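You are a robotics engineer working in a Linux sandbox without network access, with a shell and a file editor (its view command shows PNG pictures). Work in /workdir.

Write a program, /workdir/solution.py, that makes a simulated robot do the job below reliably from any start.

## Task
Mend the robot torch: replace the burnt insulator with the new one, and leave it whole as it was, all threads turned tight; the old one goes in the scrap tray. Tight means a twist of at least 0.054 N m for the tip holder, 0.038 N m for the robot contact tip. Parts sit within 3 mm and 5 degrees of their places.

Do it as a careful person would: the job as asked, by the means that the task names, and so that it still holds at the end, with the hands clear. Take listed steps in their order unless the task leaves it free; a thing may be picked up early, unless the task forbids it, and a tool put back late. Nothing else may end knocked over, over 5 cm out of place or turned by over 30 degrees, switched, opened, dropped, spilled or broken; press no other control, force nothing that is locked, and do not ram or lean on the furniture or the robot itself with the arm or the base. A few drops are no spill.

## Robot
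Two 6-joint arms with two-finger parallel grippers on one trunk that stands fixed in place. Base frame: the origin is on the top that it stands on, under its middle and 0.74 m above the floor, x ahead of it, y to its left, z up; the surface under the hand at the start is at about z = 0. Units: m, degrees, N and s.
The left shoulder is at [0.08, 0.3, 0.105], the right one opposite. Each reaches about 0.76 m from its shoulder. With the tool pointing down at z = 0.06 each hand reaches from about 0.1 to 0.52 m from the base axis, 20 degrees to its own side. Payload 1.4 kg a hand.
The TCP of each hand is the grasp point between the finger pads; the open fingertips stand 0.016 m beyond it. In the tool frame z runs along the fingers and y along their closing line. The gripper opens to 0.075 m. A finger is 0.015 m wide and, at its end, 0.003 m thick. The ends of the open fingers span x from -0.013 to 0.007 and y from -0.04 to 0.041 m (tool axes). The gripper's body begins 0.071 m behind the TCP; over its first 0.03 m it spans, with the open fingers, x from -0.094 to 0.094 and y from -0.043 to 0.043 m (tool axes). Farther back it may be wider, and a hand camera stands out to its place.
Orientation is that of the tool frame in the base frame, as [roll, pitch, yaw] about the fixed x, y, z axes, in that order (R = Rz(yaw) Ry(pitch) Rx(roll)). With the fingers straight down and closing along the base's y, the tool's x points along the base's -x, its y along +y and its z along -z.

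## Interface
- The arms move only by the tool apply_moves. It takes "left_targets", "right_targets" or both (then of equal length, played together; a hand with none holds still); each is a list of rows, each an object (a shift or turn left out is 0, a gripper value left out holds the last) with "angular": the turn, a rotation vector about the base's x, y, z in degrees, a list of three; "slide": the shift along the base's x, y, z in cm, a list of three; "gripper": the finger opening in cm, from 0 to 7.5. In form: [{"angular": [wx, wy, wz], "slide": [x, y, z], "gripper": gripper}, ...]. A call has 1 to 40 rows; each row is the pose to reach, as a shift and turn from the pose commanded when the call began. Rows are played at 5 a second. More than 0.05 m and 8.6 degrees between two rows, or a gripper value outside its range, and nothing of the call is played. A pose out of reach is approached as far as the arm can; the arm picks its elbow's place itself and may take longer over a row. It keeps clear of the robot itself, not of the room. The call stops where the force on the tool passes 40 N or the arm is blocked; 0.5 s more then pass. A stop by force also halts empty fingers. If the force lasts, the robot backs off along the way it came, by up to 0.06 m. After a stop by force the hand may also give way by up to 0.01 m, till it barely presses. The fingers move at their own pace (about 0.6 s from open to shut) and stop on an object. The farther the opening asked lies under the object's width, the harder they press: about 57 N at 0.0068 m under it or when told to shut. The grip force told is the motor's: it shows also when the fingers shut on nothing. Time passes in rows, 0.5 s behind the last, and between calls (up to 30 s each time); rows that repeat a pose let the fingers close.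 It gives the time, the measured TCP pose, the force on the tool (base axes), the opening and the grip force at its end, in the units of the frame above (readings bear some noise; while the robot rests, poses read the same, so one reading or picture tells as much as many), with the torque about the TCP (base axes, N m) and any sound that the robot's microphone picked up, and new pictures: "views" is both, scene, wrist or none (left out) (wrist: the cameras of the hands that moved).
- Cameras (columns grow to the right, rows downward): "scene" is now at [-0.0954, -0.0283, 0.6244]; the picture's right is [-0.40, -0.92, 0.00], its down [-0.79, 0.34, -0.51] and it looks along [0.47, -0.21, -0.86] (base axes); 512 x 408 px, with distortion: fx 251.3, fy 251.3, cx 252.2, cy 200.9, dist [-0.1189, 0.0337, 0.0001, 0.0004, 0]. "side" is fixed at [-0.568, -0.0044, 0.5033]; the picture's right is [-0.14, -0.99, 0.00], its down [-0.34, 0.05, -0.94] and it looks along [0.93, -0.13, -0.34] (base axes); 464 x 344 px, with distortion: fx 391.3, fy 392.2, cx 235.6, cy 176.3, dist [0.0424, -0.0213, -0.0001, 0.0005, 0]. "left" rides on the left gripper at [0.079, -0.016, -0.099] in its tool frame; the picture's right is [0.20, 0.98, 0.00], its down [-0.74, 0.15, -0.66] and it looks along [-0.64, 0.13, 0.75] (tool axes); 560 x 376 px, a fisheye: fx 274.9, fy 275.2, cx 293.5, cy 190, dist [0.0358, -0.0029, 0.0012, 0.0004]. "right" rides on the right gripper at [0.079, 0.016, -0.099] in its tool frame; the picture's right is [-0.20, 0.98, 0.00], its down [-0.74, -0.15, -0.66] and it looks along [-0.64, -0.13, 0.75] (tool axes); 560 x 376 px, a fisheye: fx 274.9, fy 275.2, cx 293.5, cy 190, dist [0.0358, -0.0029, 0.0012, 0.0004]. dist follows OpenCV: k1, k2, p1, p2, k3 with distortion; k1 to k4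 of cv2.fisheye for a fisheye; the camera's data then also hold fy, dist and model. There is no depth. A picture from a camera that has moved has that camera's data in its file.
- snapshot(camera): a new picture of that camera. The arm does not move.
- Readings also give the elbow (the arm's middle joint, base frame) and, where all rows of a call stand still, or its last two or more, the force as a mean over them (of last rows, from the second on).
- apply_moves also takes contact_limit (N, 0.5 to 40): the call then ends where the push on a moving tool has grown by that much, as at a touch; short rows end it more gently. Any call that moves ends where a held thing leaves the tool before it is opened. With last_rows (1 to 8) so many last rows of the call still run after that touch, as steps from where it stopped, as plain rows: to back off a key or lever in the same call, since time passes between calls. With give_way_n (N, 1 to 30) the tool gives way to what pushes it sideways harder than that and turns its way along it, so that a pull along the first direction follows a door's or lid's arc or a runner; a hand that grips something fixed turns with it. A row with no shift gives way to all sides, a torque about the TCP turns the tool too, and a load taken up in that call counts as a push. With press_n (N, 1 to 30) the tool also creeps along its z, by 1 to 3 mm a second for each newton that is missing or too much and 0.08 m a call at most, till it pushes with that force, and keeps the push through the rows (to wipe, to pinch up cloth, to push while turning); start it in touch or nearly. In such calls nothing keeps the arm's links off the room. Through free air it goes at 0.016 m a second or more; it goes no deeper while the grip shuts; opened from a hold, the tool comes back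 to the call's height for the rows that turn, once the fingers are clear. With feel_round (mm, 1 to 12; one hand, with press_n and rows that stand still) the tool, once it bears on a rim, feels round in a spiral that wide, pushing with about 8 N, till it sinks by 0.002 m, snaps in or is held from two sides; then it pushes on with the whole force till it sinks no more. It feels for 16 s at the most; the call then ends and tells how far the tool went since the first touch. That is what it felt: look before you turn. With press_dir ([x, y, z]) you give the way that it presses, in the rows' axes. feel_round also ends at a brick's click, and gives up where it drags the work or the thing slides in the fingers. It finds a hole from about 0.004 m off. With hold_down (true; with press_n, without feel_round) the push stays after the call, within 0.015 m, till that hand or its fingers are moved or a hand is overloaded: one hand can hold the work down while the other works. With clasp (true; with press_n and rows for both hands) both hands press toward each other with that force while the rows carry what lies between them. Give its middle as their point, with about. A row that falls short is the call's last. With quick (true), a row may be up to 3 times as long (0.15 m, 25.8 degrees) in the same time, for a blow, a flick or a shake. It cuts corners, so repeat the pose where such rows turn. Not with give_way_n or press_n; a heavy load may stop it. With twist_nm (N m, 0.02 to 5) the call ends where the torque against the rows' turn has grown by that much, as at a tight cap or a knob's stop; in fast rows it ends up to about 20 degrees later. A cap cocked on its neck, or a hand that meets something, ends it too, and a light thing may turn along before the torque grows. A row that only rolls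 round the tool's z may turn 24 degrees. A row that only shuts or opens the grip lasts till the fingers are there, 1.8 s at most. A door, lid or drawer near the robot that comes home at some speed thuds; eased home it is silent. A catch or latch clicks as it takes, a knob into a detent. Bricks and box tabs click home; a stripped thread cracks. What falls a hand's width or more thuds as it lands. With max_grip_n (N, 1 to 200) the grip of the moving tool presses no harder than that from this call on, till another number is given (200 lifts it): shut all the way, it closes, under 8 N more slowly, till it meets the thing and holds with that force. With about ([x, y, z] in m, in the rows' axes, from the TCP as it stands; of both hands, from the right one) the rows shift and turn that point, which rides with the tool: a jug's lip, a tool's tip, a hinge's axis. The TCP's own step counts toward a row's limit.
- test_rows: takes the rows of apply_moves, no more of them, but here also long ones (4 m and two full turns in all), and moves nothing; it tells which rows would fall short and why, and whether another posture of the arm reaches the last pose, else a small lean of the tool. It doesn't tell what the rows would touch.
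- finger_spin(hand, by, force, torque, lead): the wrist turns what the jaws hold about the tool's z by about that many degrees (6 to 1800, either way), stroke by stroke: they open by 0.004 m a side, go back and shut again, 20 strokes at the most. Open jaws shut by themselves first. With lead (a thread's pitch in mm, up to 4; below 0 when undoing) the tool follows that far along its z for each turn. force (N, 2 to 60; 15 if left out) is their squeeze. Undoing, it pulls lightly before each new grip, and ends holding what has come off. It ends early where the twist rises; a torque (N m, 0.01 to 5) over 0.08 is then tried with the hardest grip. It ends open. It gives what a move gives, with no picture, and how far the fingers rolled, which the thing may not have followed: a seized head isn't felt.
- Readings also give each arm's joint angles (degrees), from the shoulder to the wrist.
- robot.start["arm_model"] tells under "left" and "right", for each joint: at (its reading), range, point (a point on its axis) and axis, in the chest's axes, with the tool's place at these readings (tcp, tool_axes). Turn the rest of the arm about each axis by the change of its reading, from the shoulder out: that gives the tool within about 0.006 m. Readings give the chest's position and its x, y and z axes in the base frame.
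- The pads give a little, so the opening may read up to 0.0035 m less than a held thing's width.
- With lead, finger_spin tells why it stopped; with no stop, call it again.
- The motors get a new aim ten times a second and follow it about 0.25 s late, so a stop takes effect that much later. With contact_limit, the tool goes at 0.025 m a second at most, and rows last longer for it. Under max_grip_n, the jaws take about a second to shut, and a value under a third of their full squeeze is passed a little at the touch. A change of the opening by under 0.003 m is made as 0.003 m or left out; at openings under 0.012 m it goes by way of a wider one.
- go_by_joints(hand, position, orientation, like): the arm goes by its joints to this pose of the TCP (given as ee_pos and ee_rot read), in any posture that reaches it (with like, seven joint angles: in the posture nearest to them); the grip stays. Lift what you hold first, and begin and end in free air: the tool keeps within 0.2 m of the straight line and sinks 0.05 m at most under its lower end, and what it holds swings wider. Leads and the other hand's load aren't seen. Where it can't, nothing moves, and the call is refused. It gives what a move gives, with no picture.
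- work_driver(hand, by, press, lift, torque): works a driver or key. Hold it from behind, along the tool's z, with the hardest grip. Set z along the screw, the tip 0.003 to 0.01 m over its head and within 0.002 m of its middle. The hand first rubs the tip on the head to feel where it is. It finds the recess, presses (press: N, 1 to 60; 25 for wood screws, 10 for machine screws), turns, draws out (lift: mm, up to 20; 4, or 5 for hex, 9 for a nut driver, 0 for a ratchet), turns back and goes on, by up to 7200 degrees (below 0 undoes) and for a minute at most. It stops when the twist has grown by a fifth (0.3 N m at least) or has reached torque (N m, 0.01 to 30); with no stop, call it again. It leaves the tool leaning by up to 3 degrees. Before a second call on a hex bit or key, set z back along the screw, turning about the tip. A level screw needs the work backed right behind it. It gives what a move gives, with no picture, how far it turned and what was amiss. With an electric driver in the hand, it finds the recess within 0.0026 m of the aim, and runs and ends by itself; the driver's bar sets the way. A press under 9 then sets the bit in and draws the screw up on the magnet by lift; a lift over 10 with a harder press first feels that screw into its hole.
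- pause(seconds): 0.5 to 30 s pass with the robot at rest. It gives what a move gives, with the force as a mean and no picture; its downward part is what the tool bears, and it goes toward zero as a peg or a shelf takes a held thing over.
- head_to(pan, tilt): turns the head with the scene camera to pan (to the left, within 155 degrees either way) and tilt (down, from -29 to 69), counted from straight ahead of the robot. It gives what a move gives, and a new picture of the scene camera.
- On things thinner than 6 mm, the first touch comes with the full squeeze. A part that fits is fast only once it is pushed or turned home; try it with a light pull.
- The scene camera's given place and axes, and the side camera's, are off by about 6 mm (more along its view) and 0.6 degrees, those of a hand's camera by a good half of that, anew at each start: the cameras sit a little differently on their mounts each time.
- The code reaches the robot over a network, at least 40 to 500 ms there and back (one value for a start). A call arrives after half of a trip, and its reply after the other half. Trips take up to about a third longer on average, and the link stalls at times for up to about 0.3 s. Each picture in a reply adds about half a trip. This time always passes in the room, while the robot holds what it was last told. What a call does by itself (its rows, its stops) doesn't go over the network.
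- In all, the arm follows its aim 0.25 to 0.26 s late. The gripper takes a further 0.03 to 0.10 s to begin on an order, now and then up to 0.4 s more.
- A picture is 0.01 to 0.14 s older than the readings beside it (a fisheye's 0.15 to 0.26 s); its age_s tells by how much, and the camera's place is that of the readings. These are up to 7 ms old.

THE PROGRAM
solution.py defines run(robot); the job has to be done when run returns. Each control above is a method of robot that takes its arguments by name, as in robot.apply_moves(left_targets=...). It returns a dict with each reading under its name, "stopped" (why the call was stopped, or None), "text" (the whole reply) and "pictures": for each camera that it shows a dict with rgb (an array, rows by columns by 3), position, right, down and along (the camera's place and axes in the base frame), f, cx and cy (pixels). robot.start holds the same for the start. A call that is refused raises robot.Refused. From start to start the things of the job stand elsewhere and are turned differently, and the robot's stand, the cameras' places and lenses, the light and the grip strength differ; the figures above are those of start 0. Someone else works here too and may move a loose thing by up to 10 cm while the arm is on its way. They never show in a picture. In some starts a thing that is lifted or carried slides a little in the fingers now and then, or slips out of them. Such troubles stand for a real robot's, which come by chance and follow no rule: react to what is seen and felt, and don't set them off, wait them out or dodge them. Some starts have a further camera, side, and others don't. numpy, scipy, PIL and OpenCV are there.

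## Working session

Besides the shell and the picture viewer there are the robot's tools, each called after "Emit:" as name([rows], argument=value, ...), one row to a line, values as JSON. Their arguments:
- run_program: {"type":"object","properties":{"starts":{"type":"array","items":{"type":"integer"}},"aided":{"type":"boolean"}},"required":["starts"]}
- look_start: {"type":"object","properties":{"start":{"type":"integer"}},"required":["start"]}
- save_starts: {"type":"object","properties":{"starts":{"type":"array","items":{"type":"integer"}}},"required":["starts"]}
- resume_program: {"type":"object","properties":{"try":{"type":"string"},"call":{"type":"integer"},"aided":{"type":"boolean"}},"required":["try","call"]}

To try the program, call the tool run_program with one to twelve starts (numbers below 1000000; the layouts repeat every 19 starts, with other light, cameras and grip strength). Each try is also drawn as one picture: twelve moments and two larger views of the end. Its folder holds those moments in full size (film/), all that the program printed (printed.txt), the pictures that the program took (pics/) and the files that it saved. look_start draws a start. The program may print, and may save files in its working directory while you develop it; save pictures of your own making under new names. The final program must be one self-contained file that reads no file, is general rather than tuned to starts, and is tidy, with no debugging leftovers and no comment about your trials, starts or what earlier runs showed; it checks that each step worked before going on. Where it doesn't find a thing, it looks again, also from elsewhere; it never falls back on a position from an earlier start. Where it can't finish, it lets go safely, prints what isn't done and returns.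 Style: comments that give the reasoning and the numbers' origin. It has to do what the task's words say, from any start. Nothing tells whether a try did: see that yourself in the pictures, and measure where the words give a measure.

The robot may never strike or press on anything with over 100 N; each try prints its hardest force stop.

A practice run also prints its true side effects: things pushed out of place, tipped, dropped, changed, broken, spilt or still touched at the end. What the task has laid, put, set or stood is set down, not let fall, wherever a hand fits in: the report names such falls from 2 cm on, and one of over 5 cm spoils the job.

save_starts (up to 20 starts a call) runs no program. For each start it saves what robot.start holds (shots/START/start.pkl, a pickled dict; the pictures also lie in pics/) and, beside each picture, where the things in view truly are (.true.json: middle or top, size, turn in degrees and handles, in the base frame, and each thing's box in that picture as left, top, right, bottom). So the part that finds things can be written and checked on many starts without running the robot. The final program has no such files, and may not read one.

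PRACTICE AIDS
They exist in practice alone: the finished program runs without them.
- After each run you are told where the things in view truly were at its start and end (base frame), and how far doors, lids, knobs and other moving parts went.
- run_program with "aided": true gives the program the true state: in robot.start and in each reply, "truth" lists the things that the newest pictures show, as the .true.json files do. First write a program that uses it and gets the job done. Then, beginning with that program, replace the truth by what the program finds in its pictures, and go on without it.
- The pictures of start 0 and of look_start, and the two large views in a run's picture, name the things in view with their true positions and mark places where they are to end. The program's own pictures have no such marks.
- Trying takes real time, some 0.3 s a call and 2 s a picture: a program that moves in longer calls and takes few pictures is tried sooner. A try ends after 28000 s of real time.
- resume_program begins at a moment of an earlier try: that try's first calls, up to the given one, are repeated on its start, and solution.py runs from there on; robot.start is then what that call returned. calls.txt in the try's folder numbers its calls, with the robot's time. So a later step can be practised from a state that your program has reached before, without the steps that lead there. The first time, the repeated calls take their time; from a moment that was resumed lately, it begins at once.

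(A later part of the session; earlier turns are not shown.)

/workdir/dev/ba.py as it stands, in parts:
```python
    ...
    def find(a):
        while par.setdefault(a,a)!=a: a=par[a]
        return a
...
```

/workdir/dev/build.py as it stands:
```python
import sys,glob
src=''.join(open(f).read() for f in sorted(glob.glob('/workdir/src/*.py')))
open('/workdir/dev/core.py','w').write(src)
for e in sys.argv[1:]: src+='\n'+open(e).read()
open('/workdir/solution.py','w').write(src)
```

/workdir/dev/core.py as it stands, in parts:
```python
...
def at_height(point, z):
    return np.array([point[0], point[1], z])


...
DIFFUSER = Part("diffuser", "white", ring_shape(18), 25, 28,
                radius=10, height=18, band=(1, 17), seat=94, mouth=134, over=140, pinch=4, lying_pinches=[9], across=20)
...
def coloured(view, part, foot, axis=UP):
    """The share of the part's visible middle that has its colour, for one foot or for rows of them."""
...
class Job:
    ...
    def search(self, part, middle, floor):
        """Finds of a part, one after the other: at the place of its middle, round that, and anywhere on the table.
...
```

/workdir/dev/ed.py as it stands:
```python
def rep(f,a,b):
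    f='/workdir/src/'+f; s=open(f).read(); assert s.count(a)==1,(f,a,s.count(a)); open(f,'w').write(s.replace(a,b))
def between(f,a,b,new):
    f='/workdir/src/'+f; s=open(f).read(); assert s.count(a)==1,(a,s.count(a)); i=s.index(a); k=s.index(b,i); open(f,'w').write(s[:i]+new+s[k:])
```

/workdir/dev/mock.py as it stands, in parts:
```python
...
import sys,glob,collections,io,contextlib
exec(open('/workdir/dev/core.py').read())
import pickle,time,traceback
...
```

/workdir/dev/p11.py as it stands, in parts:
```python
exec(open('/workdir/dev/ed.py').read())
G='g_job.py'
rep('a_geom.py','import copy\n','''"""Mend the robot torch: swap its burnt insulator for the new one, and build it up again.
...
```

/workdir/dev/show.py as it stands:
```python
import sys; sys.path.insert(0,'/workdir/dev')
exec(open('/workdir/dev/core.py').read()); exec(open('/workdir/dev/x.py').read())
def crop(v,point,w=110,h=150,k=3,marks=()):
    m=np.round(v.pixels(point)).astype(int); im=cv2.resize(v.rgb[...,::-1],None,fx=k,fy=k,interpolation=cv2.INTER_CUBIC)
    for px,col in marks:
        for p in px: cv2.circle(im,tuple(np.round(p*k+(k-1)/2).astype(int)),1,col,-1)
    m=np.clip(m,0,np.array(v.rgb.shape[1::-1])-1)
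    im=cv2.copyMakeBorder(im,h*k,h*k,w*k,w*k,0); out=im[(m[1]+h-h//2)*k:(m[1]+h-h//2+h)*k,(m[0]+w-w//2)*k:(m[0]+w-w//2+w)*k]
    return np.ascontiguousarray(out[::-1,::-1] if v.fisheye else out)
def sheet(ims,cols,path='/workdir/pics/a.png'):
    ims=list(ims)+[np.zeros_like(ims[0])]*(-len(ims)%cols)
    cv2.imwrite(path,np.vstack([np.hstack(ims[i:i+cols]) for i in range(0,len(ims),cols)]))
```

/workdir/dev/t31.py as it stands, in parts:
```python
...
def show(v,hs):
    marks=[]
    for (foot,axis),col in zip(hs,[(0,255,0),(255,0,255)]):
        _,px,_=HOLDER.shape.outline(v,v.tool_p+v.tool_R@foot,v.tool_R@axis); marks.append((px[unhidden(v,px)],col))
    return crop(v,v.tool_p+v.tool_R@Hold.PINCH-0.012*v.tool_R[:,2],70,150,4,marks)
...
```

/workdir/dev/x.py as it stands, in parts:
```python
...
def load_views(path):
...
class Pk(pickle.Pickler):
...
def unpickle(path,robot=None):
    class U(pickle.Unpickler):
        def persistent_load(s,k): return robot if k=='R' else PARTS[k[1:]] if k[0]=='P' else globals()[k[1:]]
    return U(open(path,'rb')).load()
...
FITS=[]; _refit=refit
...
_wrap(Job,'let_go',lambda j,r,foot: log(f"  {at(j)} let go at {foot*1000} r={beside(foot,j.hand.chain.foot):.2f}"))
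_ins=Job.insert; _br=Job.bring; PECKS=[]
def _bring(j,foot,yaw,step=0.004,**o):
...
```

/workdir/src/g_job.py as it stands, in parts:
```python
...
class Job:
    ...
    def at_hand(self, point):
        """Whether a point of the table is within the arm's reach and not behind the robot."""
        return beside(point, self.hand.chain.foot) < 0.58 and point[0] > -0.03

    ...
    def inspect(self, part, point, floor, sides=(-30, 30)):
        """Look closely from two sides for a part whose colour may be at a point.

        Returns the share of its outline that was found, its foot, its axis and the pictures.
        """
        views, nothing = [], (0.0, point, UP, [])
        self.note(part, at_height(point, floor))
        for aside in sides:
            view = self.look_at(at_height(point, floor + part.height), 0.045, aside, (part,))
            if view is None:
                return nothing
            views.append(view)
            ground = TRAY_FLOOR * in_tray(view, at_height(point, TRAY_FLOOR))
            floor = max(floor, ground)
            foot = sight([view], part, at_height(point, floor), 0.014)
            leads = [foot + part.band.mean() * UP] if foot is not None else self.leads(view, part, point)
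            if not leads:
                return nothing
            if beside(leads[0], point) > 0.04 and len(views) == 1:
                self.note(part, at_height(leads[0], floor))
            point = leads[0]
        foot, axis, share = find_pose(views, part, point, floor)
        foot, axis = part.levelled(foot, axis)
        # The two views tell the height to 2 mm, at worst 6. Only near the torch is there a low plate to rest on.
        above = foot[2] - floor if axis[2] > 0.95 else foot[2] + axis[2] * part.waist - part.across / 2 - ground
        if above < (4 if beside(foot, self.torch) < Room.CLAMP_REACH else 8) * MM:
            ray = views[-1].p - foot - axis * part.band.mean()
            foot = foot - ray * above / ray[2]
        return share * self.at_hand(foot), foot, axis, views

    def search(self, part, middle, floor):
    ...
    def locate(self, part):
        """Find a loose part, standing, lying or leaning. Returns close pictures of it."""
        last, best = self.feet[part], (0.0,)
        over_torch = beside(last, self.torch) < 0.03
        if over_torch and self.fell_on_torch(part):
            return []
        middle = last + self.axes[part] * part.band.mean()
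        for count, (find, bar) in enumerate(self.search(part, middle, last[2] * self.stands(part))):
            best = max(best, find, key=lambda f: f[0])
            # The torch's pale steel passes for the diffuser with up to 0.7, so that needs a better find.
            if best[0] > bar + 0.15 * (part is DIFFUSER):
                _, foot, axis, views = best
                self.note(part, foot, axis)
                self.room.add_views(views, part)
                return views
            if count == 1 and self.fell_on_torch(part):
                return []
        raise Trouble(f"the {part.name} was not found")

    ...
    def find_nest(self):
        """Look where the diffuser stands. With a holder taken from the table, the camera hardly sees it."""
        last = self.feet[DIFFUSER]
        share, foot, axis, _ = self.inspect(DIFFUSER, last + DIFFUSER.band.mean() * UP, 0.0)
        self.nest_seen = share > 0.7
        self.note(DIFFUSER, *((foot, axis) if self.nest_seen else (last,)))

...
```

```bash
cd /workdir; cat runs/036_start3/log.txt | cut -c1-200; sed -i "s/^_ins=Job.insert; /DEV['axis']=np.zeros(3); _ins=Job.insert; /" dev/x.py; cat > dev/t10.py <<'E'
exec(open('/workdir/dev/show.py').read())
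vs=[v for v in load_views('runs/036_start3/all.views') if v.n>28]
n,st=unpickle('runs/036_start3/1.ck'); T=st['torch']
print([(v.n,round(float(coloured(v,DIFFUSER,at_height(T,0.094))),2)) for v in vs])
sheet([crop(v,at_height(T,0.11),80,120,3) for v in vs[:4]],4)
E
python3 dev/t10.py
```

```text
0 find the torch (call 0, real 0s)
  [27|47s] offset [ 0.    0.09 -0.65  0.05 -2.14  0.46] mount [ 2.82 -1.85 -2.   -0.31 -0.42  0.27] torch [378.17 251.6    0.  ] [0.384, 0.267, 0.095] cloud 112
1 take off the nozzle (call 27, real 92s)
  [30|60s] grip nozzle w=26.2 lean 14.0 tilt 0 yaw -0 at [378.27 252.42  48.  ]
    ![31] t=63.0 ['heard: pop']
  [34|68s] hold nozzle d=[ 0.26 -0.09 -0.24] a=[ 0.11 -1.31] s=0.87 *[0.383, 0.266, 0.191] y-135.0 t1
Traceback (most recent call last):
  File "solution.py", line 2122, in h
  File "solution.py", line 2120, in g
  File "solution.py", line 1966, in shift
  File "solution.py", line 1610, in take
  File "solution.py", line 1622, in leave_diffuser
  File "solution.py", line 1713, in feed
  File "solution.py", line 2097, in _bring
KeyError: 'axis'

>>> Stopped: 'axis'. Not done: take off the nozzle; take off the diffuser; unscrew the tip holder; put the burnt insulator in the tray; fit the new insulator; screw in the tip holder; tighten the cont
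  [41|85s] hold nozzle d=[ 0.07 -0.06 -0.21] a=[ 0.01 -0.84] s=0.82 *[0.261, 0.322, 0.083] y-78.0 t0
  [43|89s] hold nozzle d=[ 0.04 -0.06 -0.17] a=[ 0.02 -0.76] s=0.87 *[0.26, 0.322, 0.052] y-78.0 t0
  [45|92s] let go at [255.48 309.86   0.  ] r=0.21
end real 180s cpu 8s mem 256MB
[(33, 0.0), (34, 0.0), (41, 0.95), (43, 0.95), (47, 0.95)]
```

View /workdir/pics/a.png

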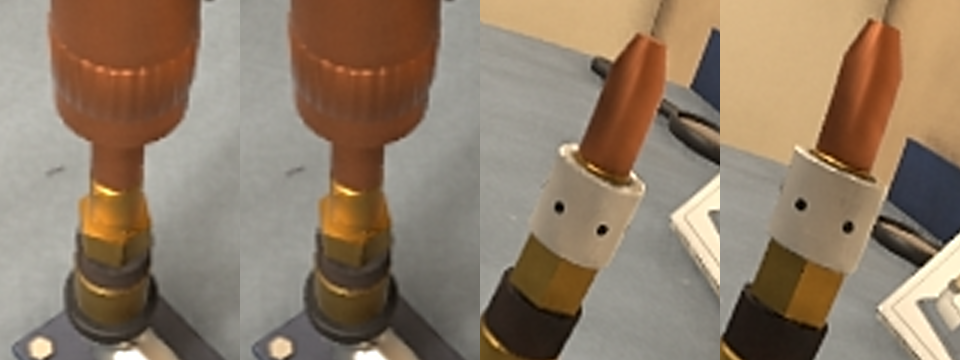

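```bash
cd /workdir; python3 dev/build.py; cp solution.py final_a.py; md5sum solution.py; grep -c DEV solution.py; python3 -c "
L=[0,3,5,2,11,14,16,18,6,12,17,10]
print([ (52000+1733*i)//19*19+l for i,l in enumerate(L)])"
```

```text
41ec68c868063d58d8f36d8baabe706e  solution.py
0
[51984, 53735, 55466, 57192, 58930, 60662, 62412, 64143, 65860, 67595, 69329, 71070]
```

Emit:
run_program(starts=[51984,53735,55466,57192,58930,60662,62412,64143,65860,67595,69329,71070])

```text
start 51984: the program ran to its end; ended at 637 s after 280 calls; force stops 0; side effects: none; picture: runs/037_start51984/film.png
truly, at the start (base frame, m): new insulator middle [0.179, -0.199, 0.006], turned -111.0 degrees; long gas nozzle middle [0.299, -0.182, 0.095], turned -45.0 degrees; scrap top [0.372, -0.351, 0.004], turned -22.0 degrees; scrap tray middle [0.372, -0.351, 0.013], turned -22.0 degrees; magnifying glass middle [0.204, 0.43, 0.009], turned -20.0 degrees; parts block middle [0.179, 0.026, 0.009], turned -72.0 degrees; leaflet middle [0.558, -0.009, 0.133], turned -56.0 degrees
truly, at the end (base frame, m): new insulator middle [0.299, -0.182, 0.076], turned 171.0 degrees; robot contact tip middle [0.299, -0.182, 0.123], turned 133.0 degrees; long gas nozzle middle [0.299, -0.182, 0.095], turned -45.0 degrees; burnt insulator middle [0.362, -0.345, 0.01], turned -83.0 degrees; scrap top [0.372, -0.351, 0.004], turned -22.0 degrees; magnifying glass middle [0.204, 0.43, 0.009], turned -20.0 degrees; scrap tray middle [0.372, -0.351, 0.013], turned -22.0 degrees; parts block middle [0.179, 0.026, 0.009], turned -72.0 degrees; leaflet middle [0.558, -0.009, 0.133], turned -56.0 degrees
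Trying again: the burnt insulator has slid in the fingers.
The torch is mended.

start 53735: the program ran to its end; ended at 596 s after 280 calls; force stops 0; side effects: none; picture: runs/037_start53735/film.png
truly, at the start (base frame, m): new insulator middle [0.404, 0.118, 0.006], turned 137.0 degrees; robot contact tip middle [0.384, 0.267, 0.123], turned -135.0 degrees; long gas nozzle middle [0.384, 0.267, 0.095], turned -135.0 degrees; scrap top [0.286, -0.013, 0.004], turned -157.0 degrees; scrap tray middle [0.286, -0.013, 0.013], turned -157.0 degrees; parts block middle [0.503, 0.417, 0.009], turned -152.0 degrees; leaflet middle [0.637, 0.081, 0.133], turned -140.0 degrees
truly, at the end (base frame, m): new insulator middle [0.384, 0.267, 0.076], turned 114.0 degrees; robot contact tip middle [0.384, 0.267, 0.123], turned 41.0 degrees; long gas nozzle middle [0.384, 0.266, 0.095], turned -135.0 degrees; burnt insulator middle [0.291, -0.017, 0.01], turned 177.0 degrees; scrap top [0.286, -0.013, 0.004], turned -157.0 degrees; scrap tray middle [0.286, -0.013, 0.013], turned -157.0 degrees; parts block middle [0.503, 0.417, 0.009], turned -152.0 degrees; leaflet middle [0.637, 0.081, 0.133], turned -140.0 degrees
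The torch is mended.

start 55466: the program ran to its end; ended at 781 s after 308 calls; force stops 0; side effects: none; picture: runs/037_start55466/film.png
truly, at the start (base frame, m): new insulator middle [0.293, 0.084, 0.006], turned -115.0 degrees; robot contact tip middle [0.313, 0.196, 0.123], turned -135.0 degrees; long gas nozzle middle [0.313, 0.196, 0.095], turned -135.0 degrees; scrap top [0.206, 0.021, 0.004], turned -126.0 degrees; parts block middle [0.515, 0.363, 0.009], turned -168.0 degrees; leaflet middle [0.569, 0.032, 0.133], turned -146.0 degrees; scrap tray middle [0.206, 0.021, 0.013], turned -126.0 degrees
truly, at the end (base frame, m): new insulator middle [0.313, 0.195, 0.076], turned -139.0 degrees; robot contact tip middle [0.313, 0.196, 0.123], turned 47.0 degrees; long gas nozzle middle [0.313, 0.196, 0.095], turned -131.0 degrees; burnt insulator middle [0.209, 0.019, 0.01], turned -141.0 degrees; scrap top [0.206, 0.021, 0.004], turned -126.0 degrees; scrap tray middle [0.206, 0.021, 0.013], turned -126.0 degrees; leaflet middle [0.569, 0.032, 0.133], turned -146.0 degrees; parts block middle [0.515, 0.363, 0.009], turned -168.0 degrees
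The torch is mended.

start 57192: the program ran to its end; ended at 735 s after 308 calls; force stops 0; side effects: none; picture: runs/037_start57192/film.png
truly, at the start (base frame, m): new insulator middle [0.194, -0.192, 0.006], turned 143.0 degrees; robot contact tip middle [0.299, -0.182, 0.123], turned -45.0 degrees; long gas nozzle middle [0.299, -0.182, 0.095], turned -45.0 degrees; scrap top [0.46, -0.398, 0.004], turned -47.0 degrees; scrap tray middle [0.46, -0.398, 0.013], turned -47.0 degrees; leaflet middle [0.554, -0.094, 0.133], turned -55.0 degrees; magnifying glass middle [0.204, 0.43, 0.009], turned -20.0 degrees; parts block middle [0.192, -0.055, 0.009], turned -22.0 degrees
truly, at the end (base frame, m): new insulator middle [0.299, -0.182, 0.076], turned -129.0 degrees; robot contact tip middle [0.299, -0.182, 0.123], turned 132.0 degrees; long gas nozzle middle [0.299, -0.182, 0.095], turned 42.0 degrees; burnt insulator middle [0.459, -0.393, 0.01], turned -57.0 degrees; scrap top [0.46, -0.398, 0.004], turned -47.0 degrees; parts block middle [0.192, -0.055, 0.009], turned -22.0 degrees; leaflet middle [0.554, -0.094, 0.133], turned -55.0 degrees; magnifying glass middle [0.204, 0.43, 0.009], turned -20.0 degrees; scrap tray middle [0.46, -0.398, 0.013], turned -47.0 degrees
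Trying again: the new insulator has been moved.
Trying again: the new insulator needs a better hold.
Trying again: the tip holder has slid in the fingers.
The torch is mended.

start 58930: the program ran to its end; ended at 614 s after 287 calls; force stops 0; side effects: none; picture: runs/037_start58930/film.png
truly, at the start (base frame, m): new insulator middle [0.226, -0.145, 0.006], turned -50.0 degrees; robot contact tip middle [0.299, -0.182, 0.123], turned -45.0 degrees; long gas nozzle middle [0.299, -0.182, 0.095], turned -45.0 degrees; scrap top [0.424, -0.428, 0.004], turned -16.0 degrees; scrap tray middle [0.424, -0.428, 0.013], turned -16.0 degrees; magnifying glass middle [0.204, 0.43, 0.009], turned -20.0 degrees; parts block middle [0.197, -0.04, 0.009], turned -61.0 degrees; leaflet middle [0.533, 0.031, 0.133], turned -38.0 degrees
truly, at the end (base frame, m): new insulator middle [0.299, -0.181, 0.076], turned -20.0 degrees; robot contact tip middle [0.299, -0.182, 0.123], turned 135.0 degrees; long gas nozzle middle [0.299, -0.182, 0.095], turned -47.0 degrees; burnt insulator middle [0.424, -0.428, 0.01], turned -136.0 degrees; scrap top [0.424, -0.428, 0.004], turned -16.0 degrees; magnifying glass middle [0.204, 0.43, 0.009], turned -20.0 degrees; parts block middle [0.197, -0.04, 0.009], turned -61.0 degrees; leaflet middle [0.533, 0.031, 0.133], turned -38.0 degrees; scrap tray middle [0.424, -0.428, 0.013], turned -16.0 degrees
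The torch is mended.

start 60662: the program ran to its end; ended at 646 s after 298 calls; force stops 0; side effects: none; picture: runs/037_start60662/film.png
truly, at the start (base frame, m): new insulator middle [0.238, 0.192, 0.006], turned -78.0 degrees; long gas nozzle middle [0.384, 0.267, 0.095], turned -135.0 degrees; scrap top [0.218, 0.327, 0.004], turned -28.0 degrees; scrap tray middle [0.218, 0.327, 0.013], turned -28.0 degrees; leaflet middle [0.595, -0.025, 0.133], turned -130.0 degrees
truly, at the end (base frame, m): robot contact tip middle [0.384, 0.267, 0.123], turned 42.0 degrees; long gas nozzle middle [0.384, 0.267, 0.095], turned -139.0 degrees; burnt insulator middle [0.23, 0.317, 0.01], turned -78.0 degrees; scrap top [0.218, 0.327, 0.004], turned -28.0 degrees; scrap tray middle [0.218, 0.327, 0.013], turned -28.0 degrees; parts block middle [0.621, 0.304, 0.009], turned -174.0 degrees; leaflet middle [0.595, -0.025, 0.133], turned -130.0 degrees
The torch is mended.

start 62412: the program ran to its end; ended at 597 s after 278 calls; force stops 0; side effects: none; picture: runs/037_start62412/film.png
truly, at the start (base frame, m): new insulator middle [0.452, 0.442, 0.006], turned 53.0 degrees; long gas nozzle middle [0.384, 0.267, 0.095], turned -135.0 degrees; scrap top [0.135, 0.113, 0.004], turned -167.0 degrees; leaflet middle [0.669, 0.098, 0.133], turned -133.0 degrees; scrap tray middle [0.135, 0.113, 0.013], turned -167.0 degrees; parts block middle [0.578, 0.379, 0.009], turned -109.0 degrees
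truly, at the end (base frame, m): new insulator middle [0.384, 0.267, 0.076], turned 27.0 degrees; robot contact tip middle [0.384, 0.267, 0.123], turned 39.0 degrees; long gas nozzle middle [0.384, 0.267, 0.095], turned -138.0 degrees; burnt insulator middle [0.134, 0.114, 0.01], turned 115.0 degrees; scrap top [0.135, 0.113, 0.004], turned -167.0 degrees; parts block middle [0.578, 0.379, 0.009], turned -109.0 degrees; leaflet middle [0.669, 0.098, 0.133], turned -133.0 degrees; scrap tray middle [0.135, 0.113, 0.013], turned -167.0 degrees
The torch is mended.

start 64143: the program ran to its end; ended at 609 s after 277 calls; force stops 0; side effects: none; picture: runs/037_start64143/film.png
truly, at the start (base frame, m): new insulator middle [0.432, -0.158, 0.006], turned 14.0 degrees; robot contact tip middle [0.334, -0.217, 0.123], turned -45.0 degrees; long gas nozzle middle [0.334, -0.217, 0.095], turned -45.0 degrees; scrap top [0.504, -0.285, 0.004], turned -75.0 degrees; magnifying glass middle [0.239, 0.395, 0.009], turned -20.0 degrees; scrap tray middle [0.504, -0.285, 0.013], turned -75.0 degrees; parts block middle [0.161, -0.128, 0.009], turned -56.0 degrees; leaflet middle [0.708, -0.041, 0.133], turned -44.0 degrees
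truly, at the end (base frame, m): new insulator middle [0.334, -0.217, 0.076], turned 55.0 degrees; robot contact tip middle [0.334, -0.217, 0.123], turned 131.0 degrees; long gas nozzle middle [0.335, -0.217, 0.095], turned -51.0 degrees; burnt insulator middle [0.508, -0.284, 0.01], turned -45.0 degrees; scrap top [0.504, -0.285, 0.004], turned -75.0 degrees; magnifying glass middle [0.239, 0.395, 0.009], turned -20.0 degrees; scrap tray middle [0.504, -0.285, 0.013], turned -75.0 degrees; parts block middle [0.161, -0.128, 0.009], turned -56.0 degrees; leaflet middle [0.708, -0.041, 0.133], turned -44.0 degrees
The torch is mended.

start 65860: the program ran to its end; ended at 626 s after 286 calls; force stops 0; side effects: none; picture: runs/037_start65860/film.png
truly, at the start (base frame, m): new insulator middle [0.409, 0.187, 0.006], turned -14.0 degrees; long gas nozzle middle [0.384, 0.267, 0.095], turned -135.0 degrees; scrap top [0.206, 0.085, 0.004], turned -147.0 degrees; scrap tray middle [0.206, 0.085, 0.013], turned -147.0 degrees; parts block middle [0.524, 0.314, 0.009], turned -153.0 degrees; leaflet middle [0.676, 0.115, 0.133], turned -123.0 degrees
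truly, at the end (base frame, m): new insulator middle [0.384, 0.267, 0.076], turned -28.0 degrees; robot contact tip middle [0.384, 0.267, 0.123], turned 42.0 degrees; long gas nozzle middle [0.384, 0.266, 0.096], turned -137.0 degrees; burnt insulator middle [0.205, 0.083, 0.01], turned 174.0 degrees; scrap top [0.206, 0.085, 0.004], turned -147.0 degrees; parts block middle [0.524, 0.314, 0.009], turned -153.0 degrees; scrap tray middle [0.206, 0.085, 0.013], turned -147.0 degrees; leaflet middle [0.676, 0.115, 0.133], turned -123.0 degrees
The torch is mended.

start 67595: the program ran to its end; ended at 903 s after 372 calls; force stops 0; side effects: none; picture: runs/037_start67595/film.png
truly, at the start (base frame, m): new insulator middle [0.334, 0.405, 0.006], turned -100.0 degrees; long gas nozzle middle [0.384, 0.267, 0.095], turned -135.0 degrees; scrap top [0.128, 0.102, 0.004], turned -168.0 degrees; scrap tray middle [0.128, 0.102, 0.013], turned -168.0 degrees; parts block middle [0.552, 0.334, 0.009], turned -152.0 degrees; leaflet middle [0.677, 0.117, 0.133], turned -125.0 degrees
truly, at the end (base frame, m): new insulator middle [0.384, 0.266, 0.076], turned -129.0 degrees; robot contact tip middle [0.384, 0.267, 0.123], turned 40.0 degrees; long gas nozzle middle [0.384, 0.267, 0.095], turned -138.0 degrees; burnt insulator middle [0.129, 0.1, 0.01], turned 125.0 degrees; scrap top [0.128, 0.102, 0.004], turned -168.0 degrees; parts block middle [0.552, 0.334, 0.009], turned -152.0 degrees; leaflet middle [0.677, 0.117, 0.133], turned -125.0 degrees; scrap tray middle [0.128, 0.102, 0.013], turned -168.0 degrees
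The torch is mended.

start 69329: the program ran to its end; ended at 656 s after 283 calls; force stops 0; side effects: none; picture: runs/037_start69329/film.png
truly, at the start (base frame, m): new insulator middle [0.321, -0.26, 0.006], turned 57.0 degrees; robot contact tip middle [0.334, -0.217, 0.123], turned -45.0 degrees; long gas nozzle middle [0.334, -0.217, 0.095], turned -45.0 degrees; scrap top [0.536, -0.404, 0.004], turned -67.0 degrees; magnifying glass middle [0.239, 0.395, 0.009], turned -20.0 degrees; scrap tray middle [0.536, -0.404, 0.013], turned -67.0 degrees; parts block middle [0.293, -0.079, 0.009], turned -15.0 degrees; leaflet middle [0.574, -0.08, 0.133], turned -50.0 degrees
truly, at the end (base frame, m): new insulator middle [0.334, -0.217, 0.076], turned 38.0 degrees; robot contact tip middle [0.334, -0.217, 0.123], turned 131.0 degrees; long gas nozzle middle [0.334, -0.217, 0.095], turned -46.0 degrees; burnt insulator middle [0.542, -0.393, 0.01], turned -41.0 degrees; scrap top [0.536, -0.404, 0.004], turned -67.0 degrees; magnifying glass middle [0.239, 0.395, 0.009], turned -20.0 degrees; parts block middle [0.293, -0.079, 0.009], turned -15.0 degrees; leaflet middle [0.574, -0.08, 0.133], turned -50.0 degrees; scrap tray middle [0.536, -0.404, 0.013], turned -67.0 degrees
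The torch is mended.

start 71070: the program ran to its end; ended at 606 s after 291 calls; force stops 0; side effects: none; picture: runs/037_start71070/film.png
truly, at the start (base frame, m): new insulator middle [0.267, -0.253, 0.006], turned -152.0 degrees; robot contact tip middle [0.334, -0.217, 0.123], turned -45.0 degrees; long gas nozzle middle [0.334, -0.217, 0.095], turned -45.0 degrees; scrap top [0.54, -0.396, 0.004], turned -30.0 degrees; magnifying glass middle [0.239, 0.395, 0.009], turned -20.0 degrees; scrap tray middle [0.54, -0.396, 0.013], turned -30.0 degrees; leaflet middle [0.621, -0.15, 0.133], turned -33.0 degrees; parts block middle [0.143, -0.082, 0.009], turned -32.0 degrees
truly, at the end (base frame, m): new insulator middle [0.334, -0.217, 0.076], turned 166.0 degrees; robot contact tip middle [0.334, -0.217, 0.123], turned 130.0 degrees; long gas nozzle middle [0.334, -0.217, 0.095], turned -45.0 degrees; burnt insulator middle [0.53, -0.385, 0.01], turned -57.0 degrees; scrap top [0.54, -0.396, 0.004], turned -30.0 degrees; magnifying glass middle [0.239, 0.395, 0.009], turned -20.0 degrees; parts block middle [0.143, -0.082, 0.009], turned -32.0 degrees; leaflet middle [0.621, -0.15, 0.133], turned -33.0 degrees; scrap tray middle [0.54, -0.396, 0.013], turned -30.0 degrees
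The torch is mended.
```

```bash
cd /workdir; cat > dev/t12.py <<'E'
exec(open('/workdir/dev/core.py').read())
import glob,json,sys
ims=[]
for d in sorted(glob.glob('runs/%s_*'%sys.argv[1])):
    fs=[f for f in sorted(glob.glob(d+'/pics/*.png')) if 'scene' not in f and 'side' not in f]
    # the last picture that shows the red ring large, with something white above it
    best=None
    for f in fs[::-1][:14]:
        im=cv2.imread(f)[::-1,::-1]; b,g,r=[im[...,k].astype(int) for k in range(3)]
        m=((r>2.6*g)&(r>2.4*b)&(abs(g-b)<0.12*r+4)&(r>50)).astype(np.uint8); m[:120]=0; m[:,:200]=0; m[:,360:]=0
        n,_,st,c=cv2.connectedComponentsWithStats(m)
        if n>1 and st[1:,4].max()>60:
            k=1+st[1:,4].argmax(); x,y=c[k].astype(int); im=cv2.copyMakeBorder(np.ascontiguousarray(im),100,100,100,100,0)
            best=cv2.resize(im[y+100-95:y+100+45,x+100-45:x+100+45],None,fx=2.6,fy=2.6); break
    if best is None: best=np.zeros((364,234,3),np.uint8)
    cv2.putText(best,d.split('start')[1]+' '+f[-13:-4].strip('/'),(4,16),0,0.5,(0,255,255),1); ims.append(best)
cv2.imwrite('pics/a.png',np.vstack([np.hstack(ims[:6]),np.hstack(ims[6:12])]))
E
python3 dev/t12.py 037; ls runs/037_start67595/pics/*.png | wc -l; ls runs/037_start65860/pics/*.png | wc -l; ls runs/037_start67595/pics/*.png | sed -E 's/.*\/([0-9]+)_.*/\1/' | tr '\n' ' '
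```

```text
108
60
000 000 000 000 004 006 009 010 012 015 017 020 022 025 026 028 031 033 041 042 045 048 053 061 064 066 071 129 131 144 152 154 157 159 163 166 168 170 174 177 186 189 191 193 197 200 211 253 263 265 267 270 272 274 276 278 280 282 284 286 288 290 292 295 297 299 301 303 306 308 310 312 314 316 319 321 323 325 327 329 330 332 334 336 338 340 341 343 345 347 349 351 353 356 358 360 362 364 366 372 374 382 384 386 388 392 395 418 
```

View /workdir/pics/a.png

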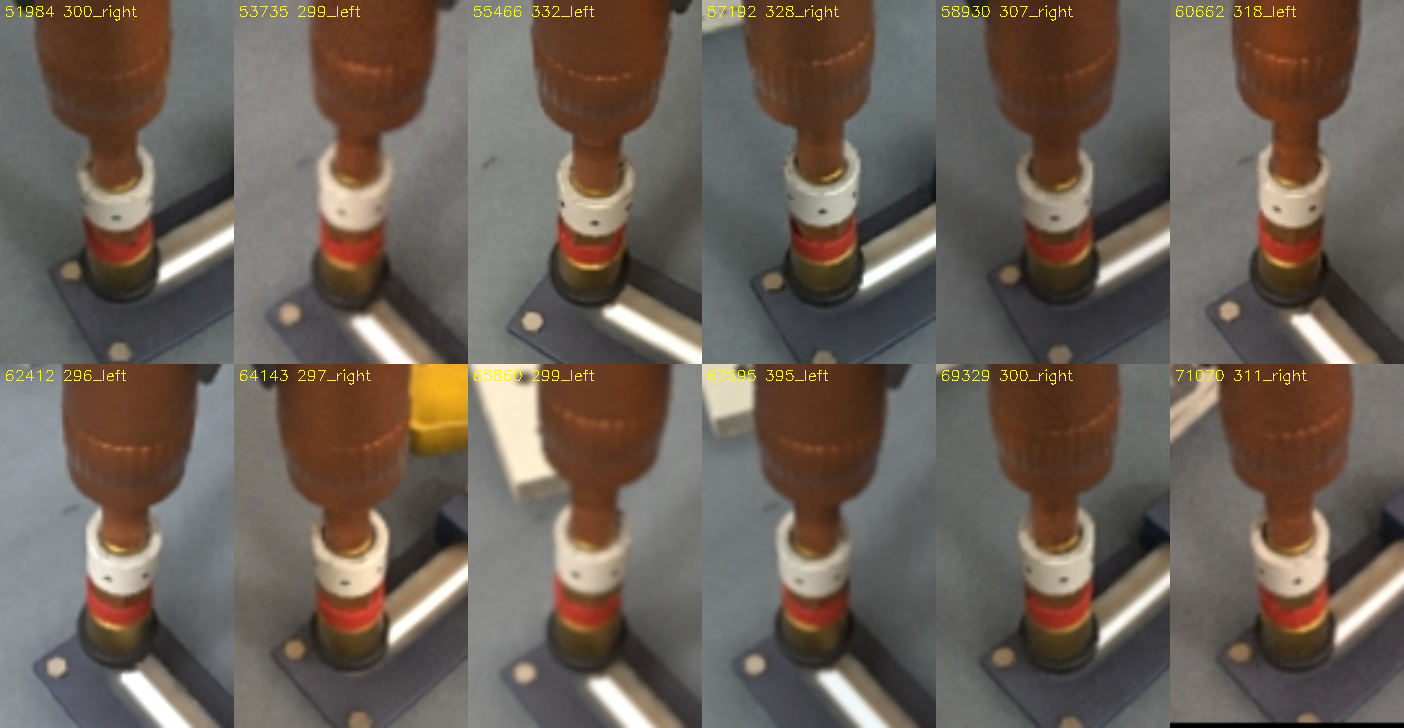

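```bash
cd /workdir; python3 dev/build.py dev/x.py; cat runs/02[4-9]_*/log.txt runs/03[5-6]_*/log.txt | grep "inspect diffuser" | python3 -c "
import sys,re,numpy as np
a=[];b=[]
for l in sys.stdin:
    m=re.search(r'at \[([^]]*)\] -> foot \[([^]]*)\] axis \[([^]]*)\] share ([0-9.]+)',l)
    if not m: continue
    p,f,ax=[np.array(x.split(),float) for x in m.groups()[:3]]; s=float(m.group(4))
    if ax[2]>0.95 and np.hypot(*(p-f)[:2])<5: a.append(s)
    else: b.append(s)
print(len(a),sorted(a)[:25]); print(len(b),sorted(b)[-60:])"
```

```text
121 [0.53, 0.58, 0.58, 0.59, 0.61, 0.61, 0.61, 0.64, 0.64, 0.65, 0.66, 0.67, 0.69, 0.69, 0.7, 0.72, 0.73, 0.77, 0.77, 0.79, 0.8, 0.8, 0.8, 0.81, 0.81]
190 [0.5, 0.51, 0.51, 0.52, 0.55, 0.56, 0.56, 0.56, 0.57, 0.6, 0.6, 0.6, 0.6, 0.61, 0.62, 0.63, 0.63, 0.64, 0.65, 0.67, 0.69, 0.69, 0.69, 0.7, 0.71, 0.71, 0.72, 0.73, 0.73, 0.74, 0.74, 0.76, 0.76, 0.77, 0.77, 0.78, 0.8, 0.81, 0.81, 0.82, 0.82, 0.82, 0.83, 0.84, 0.85, 0.85, 0.85, 0.86, 0.87, 0.88, 0.88, 0.88, 0.88, 0.9, 0.9, 0.91, 0.91, 0.91, 0.93, 0.93]
```

Emit:
run_program(starts=[67595,65860], aided=true)

```text
start 67595: the program ran to its end; ended at 729 s after 326 calls; force stops 0; side effects: none; picture: runs/038_start67595/film.png
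truly, at the start (base frame, m): new insulator middle [0.334, 0.405, 0.006], turned -100.0 degrees; long gas nozzle middle [0.384, 0.267, 0.095], turned -135.0 degrees; scrap top [0.128, 0.102, 0.004], turned -168.0 degrees; scrap tray middle [0.128, 0.102, 0.013], turned -168.0 degrees; parts block middle [0.552, 0.334, 0.009], turned -152.0 degrees; leaflet middle [0.677, 0.117, 0.133], turned -125.0 degrees
truly, at the end (base frame, m): new insulator middle [0.384, 0.267, 0.076], turned -147.0 degrees; robot contact tip middle [0.384, 0.267, 0.123], turned 39.0 degrees; long gas nozzle middle [0.384, 0.266, 0.095], turned -138.0 degrees; burnt insulator middle [0.13, 0.1, 0.01], turned 141.0 degrees; scrap top [0.128, 0.102, 0.004], turned -168.0 degrees; parts block middle [0.552, 0.334, 0.009], turned -152.0 degrees; leaflet middle [0.677, 0.117, 0.133], turned -125.0 degrees; scrap tray middle [0.128, 0.102, 0.013], turned -168.0 degrees
The torch is mended.

start 65860: the program ran to its end; ended at 635 s after 290 calls; force stops 0; side effects: none; picture: runs/038_start65860/film.png
truly, at the start (base frame, m): new insulator middle [0.409, 0.187, 0.006], turned -14.0 degrees; long gas nozzle middle [0.384, 0.267, 0.095], turned -135.0 degrees; scrap top [0.206, 0.085, 0.004], turned -147.0 degrees; scrap tray middle [0.206, 0.085, 0.013], turned -147.0 degrees; parts block middle [0.524, 0.314, 0.009], turned -153.0 degrees; leaflet middle [0.676, 0.115, 0.133], turned -123.0 degrees
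truly, at the end (base frame, m): new insulator middle [0.384, 0.267, 0.076], turned -30.0 degrees; robot contact tip middle [0.384, 0.267, 0.123], turned 44.0 degrees; long gas nozzle middle [0.384, 0.267, 0.095], turned -136.0 degrees; burnt insulator middle [0.206, 0.083, 0.01], turned 176.0 degrees; scrap top [0.206, 0.085, 0.004], turned -147.0 degrees; parts block middle [0.524, 0.314, 0.009], turned -153.0 degrees; scrap tray middle [0.206, 0.085, 0.013], turned -147.0 degrees; leaflet middle [0.676, 0.115, 0.133], turned -123.0 degrees
The torch is mended.
```

```bash
cd /workdir; for s in 67595 65860; do grep -E "inspect|heard|seat|Trying" runs/038_start$s/log.txt | cut -c1-175 | head -40; echo; done
```

```text
    ![31] t=57.3 ['heard: pop']
  [138|304s] inspect new insulator at [329.81 406.91   6.  ] -> foot [331.79 407.28   0.  ] axis [-0. -0.  1.] share 0.83 *[0.334, 0.405, 0.006] y-100.0 t0
  [183|374s] seat new insulator dz=0.1 share 0.77 *[0.384, 0.267, 0.076] y-147.0 t0
  [187|383s] inspect tip holder at [431.65 138.89  61.88] -> foot [430.5  139.43   8.88] axis [0. 0. 1.] share 0.76 *[0.433, 0.14, 0.029] y21.0 t0
  [203|409s] seat tip holder dz=3.8 share 0.70 *[0.384, 0.267, 0.097] y39.0 t0
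  [240|542s] seat tip holder dz=-0.4 share 0.78 *[0.384, 0.267, 0.093] y39.0 t0
  [252|566s] inspect diffuser at [430.14 138.99   8.88] -> foot [430.03 137.71   0.  ] axis [-0.  0.  1.] share 0.68 *[0.431, 0.138, 0.009] y-154.0 t0
  [258|586s] inspect diffuser at [430.21 139.55   9.5 ] -> foot [428.77 136.8    0.  ] axis [-0. -0.  1.] share 0.68 *[0.431, 0.138, 0.009] y-154.0 t0
  [260|593s] seat diffuser dz=18.2 share 0.00 *[0.431, 0.138, 0.009] y-154.0 t0
  [264|607s] inspect diffuser at [403.17 262.99   9.5 ] -> foot [354.54 207.61  10.  ] axis [-0.69  0.72  0.  ] share 0.45 *[0.431, 0.138, 0.009] y-154.0 t0
  [269|620s] inspect diffuser at [434.16 142.85   9.5 ] -> foot [429.91 138.61   0.  ] axis [-0.  0.  1.] share 0.91 *[0.431, 0.138, 0.009] y-154.0 t0
  [287|652s] seat diffuser dz=0.1 share 0.52 *[0.384, 0.267, 0.103] y-136.0 t0
  [291|665s] inspect nozzle at [246.91 283.7   44.  ] -> foot [246.08 283.82   0.  ] axis [0. 0. 1.] share 0.95 *[0.249, 0.282, 0.047] y-90.0 t0
    ![320] t=719.6 ['heard: snap']
  [324|725s] seat nozzle dz=0.6 share 0.81 *[0.384, 0.266, 0.095] y-138.0 t1

    ![33] t=58.5 ['heard: pop']
  [133|290s] inspect new insulator at [416.05 179.35   6.  ] -> foot [413.06 178.86   0.  ] axis [-0.  0.  1.] share 0.78 *[0.409, 0.187, 0.006] y-14.0 t0
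  [159|329s] seat new insulator dz=-0.0 share 0.77 *[0.384, 0.267, 0.076] y-31.0 t0
  [163|337s] inspect tip holder at [424.77 390.56  61.96] -> foot [423.42 390.29   8.96] axis [-0. -0.  1.] share 0.70 *[0.418, 0.397, 0.029] y66.0 t0
  [183|379s] seat tip holder dz=3.3 share 0.73 *[0.384, 0.267, 0.097] y44.0 t0
  [220|505s] seat tip holder dz=-0.4 share 0.77 *[0.384, 0.267, 0.093] y44.0 t0
  [231|526s] inspect diffuser at [424.69 390.32   8.96] -> foot [424.84 390.82   0.  ] axis [-0. -0.  1.] share 0.88 *[0.419, 0.397, 0.009] y-114.0 t0
  [250|558s] seat diffuser dz=0.5 share 0.59 *[0.385, 0.266, 0.103] y-135.0 t0
  [254|571s] inspect nozzle at [255.4  285.31  44.  ] -> foot [254.53 284.31   0.  ] axis [ 0. -0.  1.] share 0.95 *[0.25, 0.29, 0.047] y-87.0 t0
    ![284] t=626.4 ['heard: snap']
  [288|632s] seat nozzle dz=-0.1 share 0.82 *[0.384, 0.267, 0.095] y-136.0 t1
```

```bash
cd /workdir; cat runs/*/log.txt | grep "inspect diffuser" | python3 -c "
import sys,re,numpy as np
T=[];F=[];U=[]
for l in sys.stdin:
    m=re.search(r'at \[([^]]*)\] -> foot \[([^]]*)\] axis \[([^]]*)\] share ([0-9.]+)(?: \*\[([^]]*)\] y\S+ t(\d+))?',l)
    if not m: continue
    p,f,ax=[np.array(x.split(),float) for x in m.groups()[:3]]; s=float(m.group(4)); up=bool(ax[2]>0.95)
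    if m.group(5):
        c=np.array(m.group(5).split(','),float)*1000; t=int(m.group(6)); near=np.hypot(*(f+9*ax-c)[:2])<22
        (T if near and up==(t<20 or t>160) else F).append((s,up,'near' if near else ''))
    else: U.append((s,up,f.round().tolist()))
print('true upright',sorted(s for s,u,_ in T if u)[:14]); print('true lying',sorted(s for s,u,_ in T if not u)[:20])
print('false upright',sorted((s,n) for s,u,n in F if u)[-10:]); print('false lying',sorted((s,n) for s,u,n in F if not u)[-12:])
print('no truth',[u for u in sorted(U) if 0.4<u[0]<0.75])"
```

```text
true upright [0.53, 0.56, 0.58, 0.59, 0.6, 0.61, 0.61, 0.64, 0.64, 0.64, 0.65, 0.65, 0.66, 0.67]
true lying [0.55, 0.63, 0.69, 0.71, 0.73, 0.73, 0.76, 0.76, 0.77, 0.77, 0.82, 0.82, 0.83, 0.84, 0.85, 0.85, 0.87, 0.88, 0.88, 0.9]
false upright [(0.0, ''), (0.04, ''), (0.12, ''), (0.17, ''), (0.3, ''), (0.31, ''), (0.31, ''), (0.37, ''), (0.4, '')]
false lying [(0.51, ''), (0.52, ''), (0.56, ''), (0.56, ''), (0.6, ''), (0.6, ''), (0.6, ''), (0.61, ''), (0.62, 'near'), (0.63, ''), (0.67, ''), (0.71, '')]
no truth [(0.41, False, [407.0, -282.0, 10.0]), (0.45, False, [293.0, 187.0, 19.0]), (0.46, False, [345.0, -234.0, 20.0]), (0.46, False, [399.0, -245.0, 10.0]), (0.57, False, [349.0, -238.0, 12.0]), (0.58, True, [436.0, 258.0, 0.0]), (0.61, True, [434.0, 259.0, 0.0]), (0.69, False, [-225.0, 180.0, 10.0]), (0.72, True, [429.0, 271.0, 0.0]), (0.72, True, [434.0, 260.0, 0.0])]
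```

```bash
cd /workdir; cat > dev/p12.py <<'E'
exec(open('/workdir/dev/ed.py').read())
G='g_job.py'
rep(G,'''        return share * self.at_hand(foot), foot, axis, views
''','''        # The torch's pale steel tube passes for a lying diffuser with up to 0.7, so such a find counts less.
        share -= 0.15 * (part is DIFFUSER and axis[2] < 0.95)
        return share * self.at_hand(foot), foot, axis, views
''')
rep(G,'''            # The torch's pale steel passes for the diffuser with up to 0.7, so that needs a better find.
            if best[0] > bar + 0.15 * (part is DIFFUSER):
''','''            if best[0] > bar:
''')
rep(G,'self.nest_seen = share > 0.7','self.nest_seen = share > 0.55')
E
python3 dev/p12.py; python3 dev/build.py; cat runs/*/log.txt | grep " seat " | python3 -c "
import sys,re,collections
D=collections.defaultdict(list)
for l in sys.stdin:
    m=re.search(r'seat ([a-z ]+) dz=(\S+) share ([0-9.]+)',l); D[m.group(1)].append((float(m.group(3)),float(m.group(2))))
for k,v in D.items(): print(k,len(v),[x for x in sorted(v) if x[0]>0.1][:16])"
cat runs/*/log.txt | grep " hold " | python3 -c "
import sys,re,collections
D=collections.defaultdict(list)
for l in sys.stdin:
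    if 'CHANGED' in l: continue
    m=re.search(r'hold ([a-z ]+) d=.*? s=([0-9.]+)',l)
    if m: D[m.group(1)].append(float(m.group(2)))
import numpy as np
for k,v in D.items(): print(k,len(v),np.percentile(v,[0,1,5,50]))"
cat >> dev/x.py <<'E'
_sight=sight
def sight(views,part,foot,half):
    r=_sight(views,part,foot,half)
    with open('sights.txt','a') as f: builtins.print(DEV.get('stage'),sys._getframe(1).f_code.co_name,part.name.replace(' ','_'),'%.2f'%FITS[-1][2],file=f)
    return r
E
```

```text
new insulator 75 [(0.2, 3.2), (0.34, 3.5), (0.51, -3.7), (0.52, 2.3), (0.55, -2.9), (0.57, 2.6), (0.58, -2.7), (0.6, -2.5), (0.6, 1.9), (0.62, -2.7), (0.62, -2.5), (0.62, -1.7), (0.62, -1.5), (0.62, 0.9), (0.62, 1.8), (0.63, -1.9)]
tip holder 143 [(0.56, 3.8), (0.66, 3.7), (0.67, -0.8), (0.67, -0.2), (0.67, 0.9), (0.67, 3.6), (0.68, 0.1), (0.68, 1.8), (0.68, 3.3), (0.68, 3.5), (0.68, 3.8), (0.68, 4.2), (0.7, -0.4), (0.7, -0.3), (0.7, -0.2), (0.7, 0.3)]
diffuser 77 [(0.42, 0.1), (0.42, 0.3), (0.42, 3.1), (0.44, -0.2), (0.44, 1.7), (0.45, -0.7), (0.45, -0.3), (0.45, 0.3), (0.45, 1.0), (0.46, -0.1), (0.46, 0.4), (0.46, 0.7), (0.46, 1.4), (0.48, 0.1), (0.48, 0.4), (0.48, 0.8)]
nozzle 69 [(0.69, -0.4), (0.71, -0.0), (0.72, -1.0), (0.72, -0.0), (0.74, -0.3), (0.75, -0.5), (0.75, 0.3), (0.76, -0.8), (0.77, -1.1), (0.77, -1.0), (0.78, 0.1), (0.78, 0.3), (0.79, 0.1), (0.79, 0.3), (0.8, 0.8), (0.81, 0.2)]
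burnt insulator 3 [(0.74, -0.3)]
nozzle 494 [0.69 0.75 0.78 0.88]
diffuser 441 [0.37  0.454 0.62  0.79 ]
tip holder 515 [0.     0.3914 0.51   0.72  ]
burnt insulator 243 [0.   0.   0.21 0.71]
new insulator 198 [0.47   0.48   0.5585 0.79  ]
```

```bash
cd /workdir && ls && ls runs | tail -5 && wc -l solution.py src/*.py && md5sum solution.py final_a.py && diff final_a.py solution.py
```

```text
__pycache__
dev
final_a.py
inv.py
mont.py
pics
runs
shots
solution.py
src
src_019
src_026
start0
037_start67595
037_start69329
037_start71070
038_start65860
038_start67595
  2018 solution.py
   249 src/a_geom.py
   160 src/b_hand.py
   187 src/c_calib.py
   127 src/d_shape.py
   304 src/e_room.py
    86 src/f_hold.py
   905 src/g_job.py
  4036 total
713916309964ec06305f192ca63cb96c  solution.py
41ec68c868063d58d8f36d8baabe706e  final_a.py
1389a1390,1391
>         # The torch's pale steel tube passes for a lying diffuser with up to 0.7, so such a find counts less.
>         share -= 0.15 * (part is DIFFUSER and axis[2] < 0.95)
1418,1419c1420
<             # The torch's pale steel passes for the diffuser with up to 0.7, so that needs a better find.
<             if best[0] > bar + 0.15 * (part is DIFFUSER):
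---
>             if best[0] > bar:
1736c1737
<         self.nest_seen = share > 0.7
---
>         self.nest_seen = share > 0.55
```

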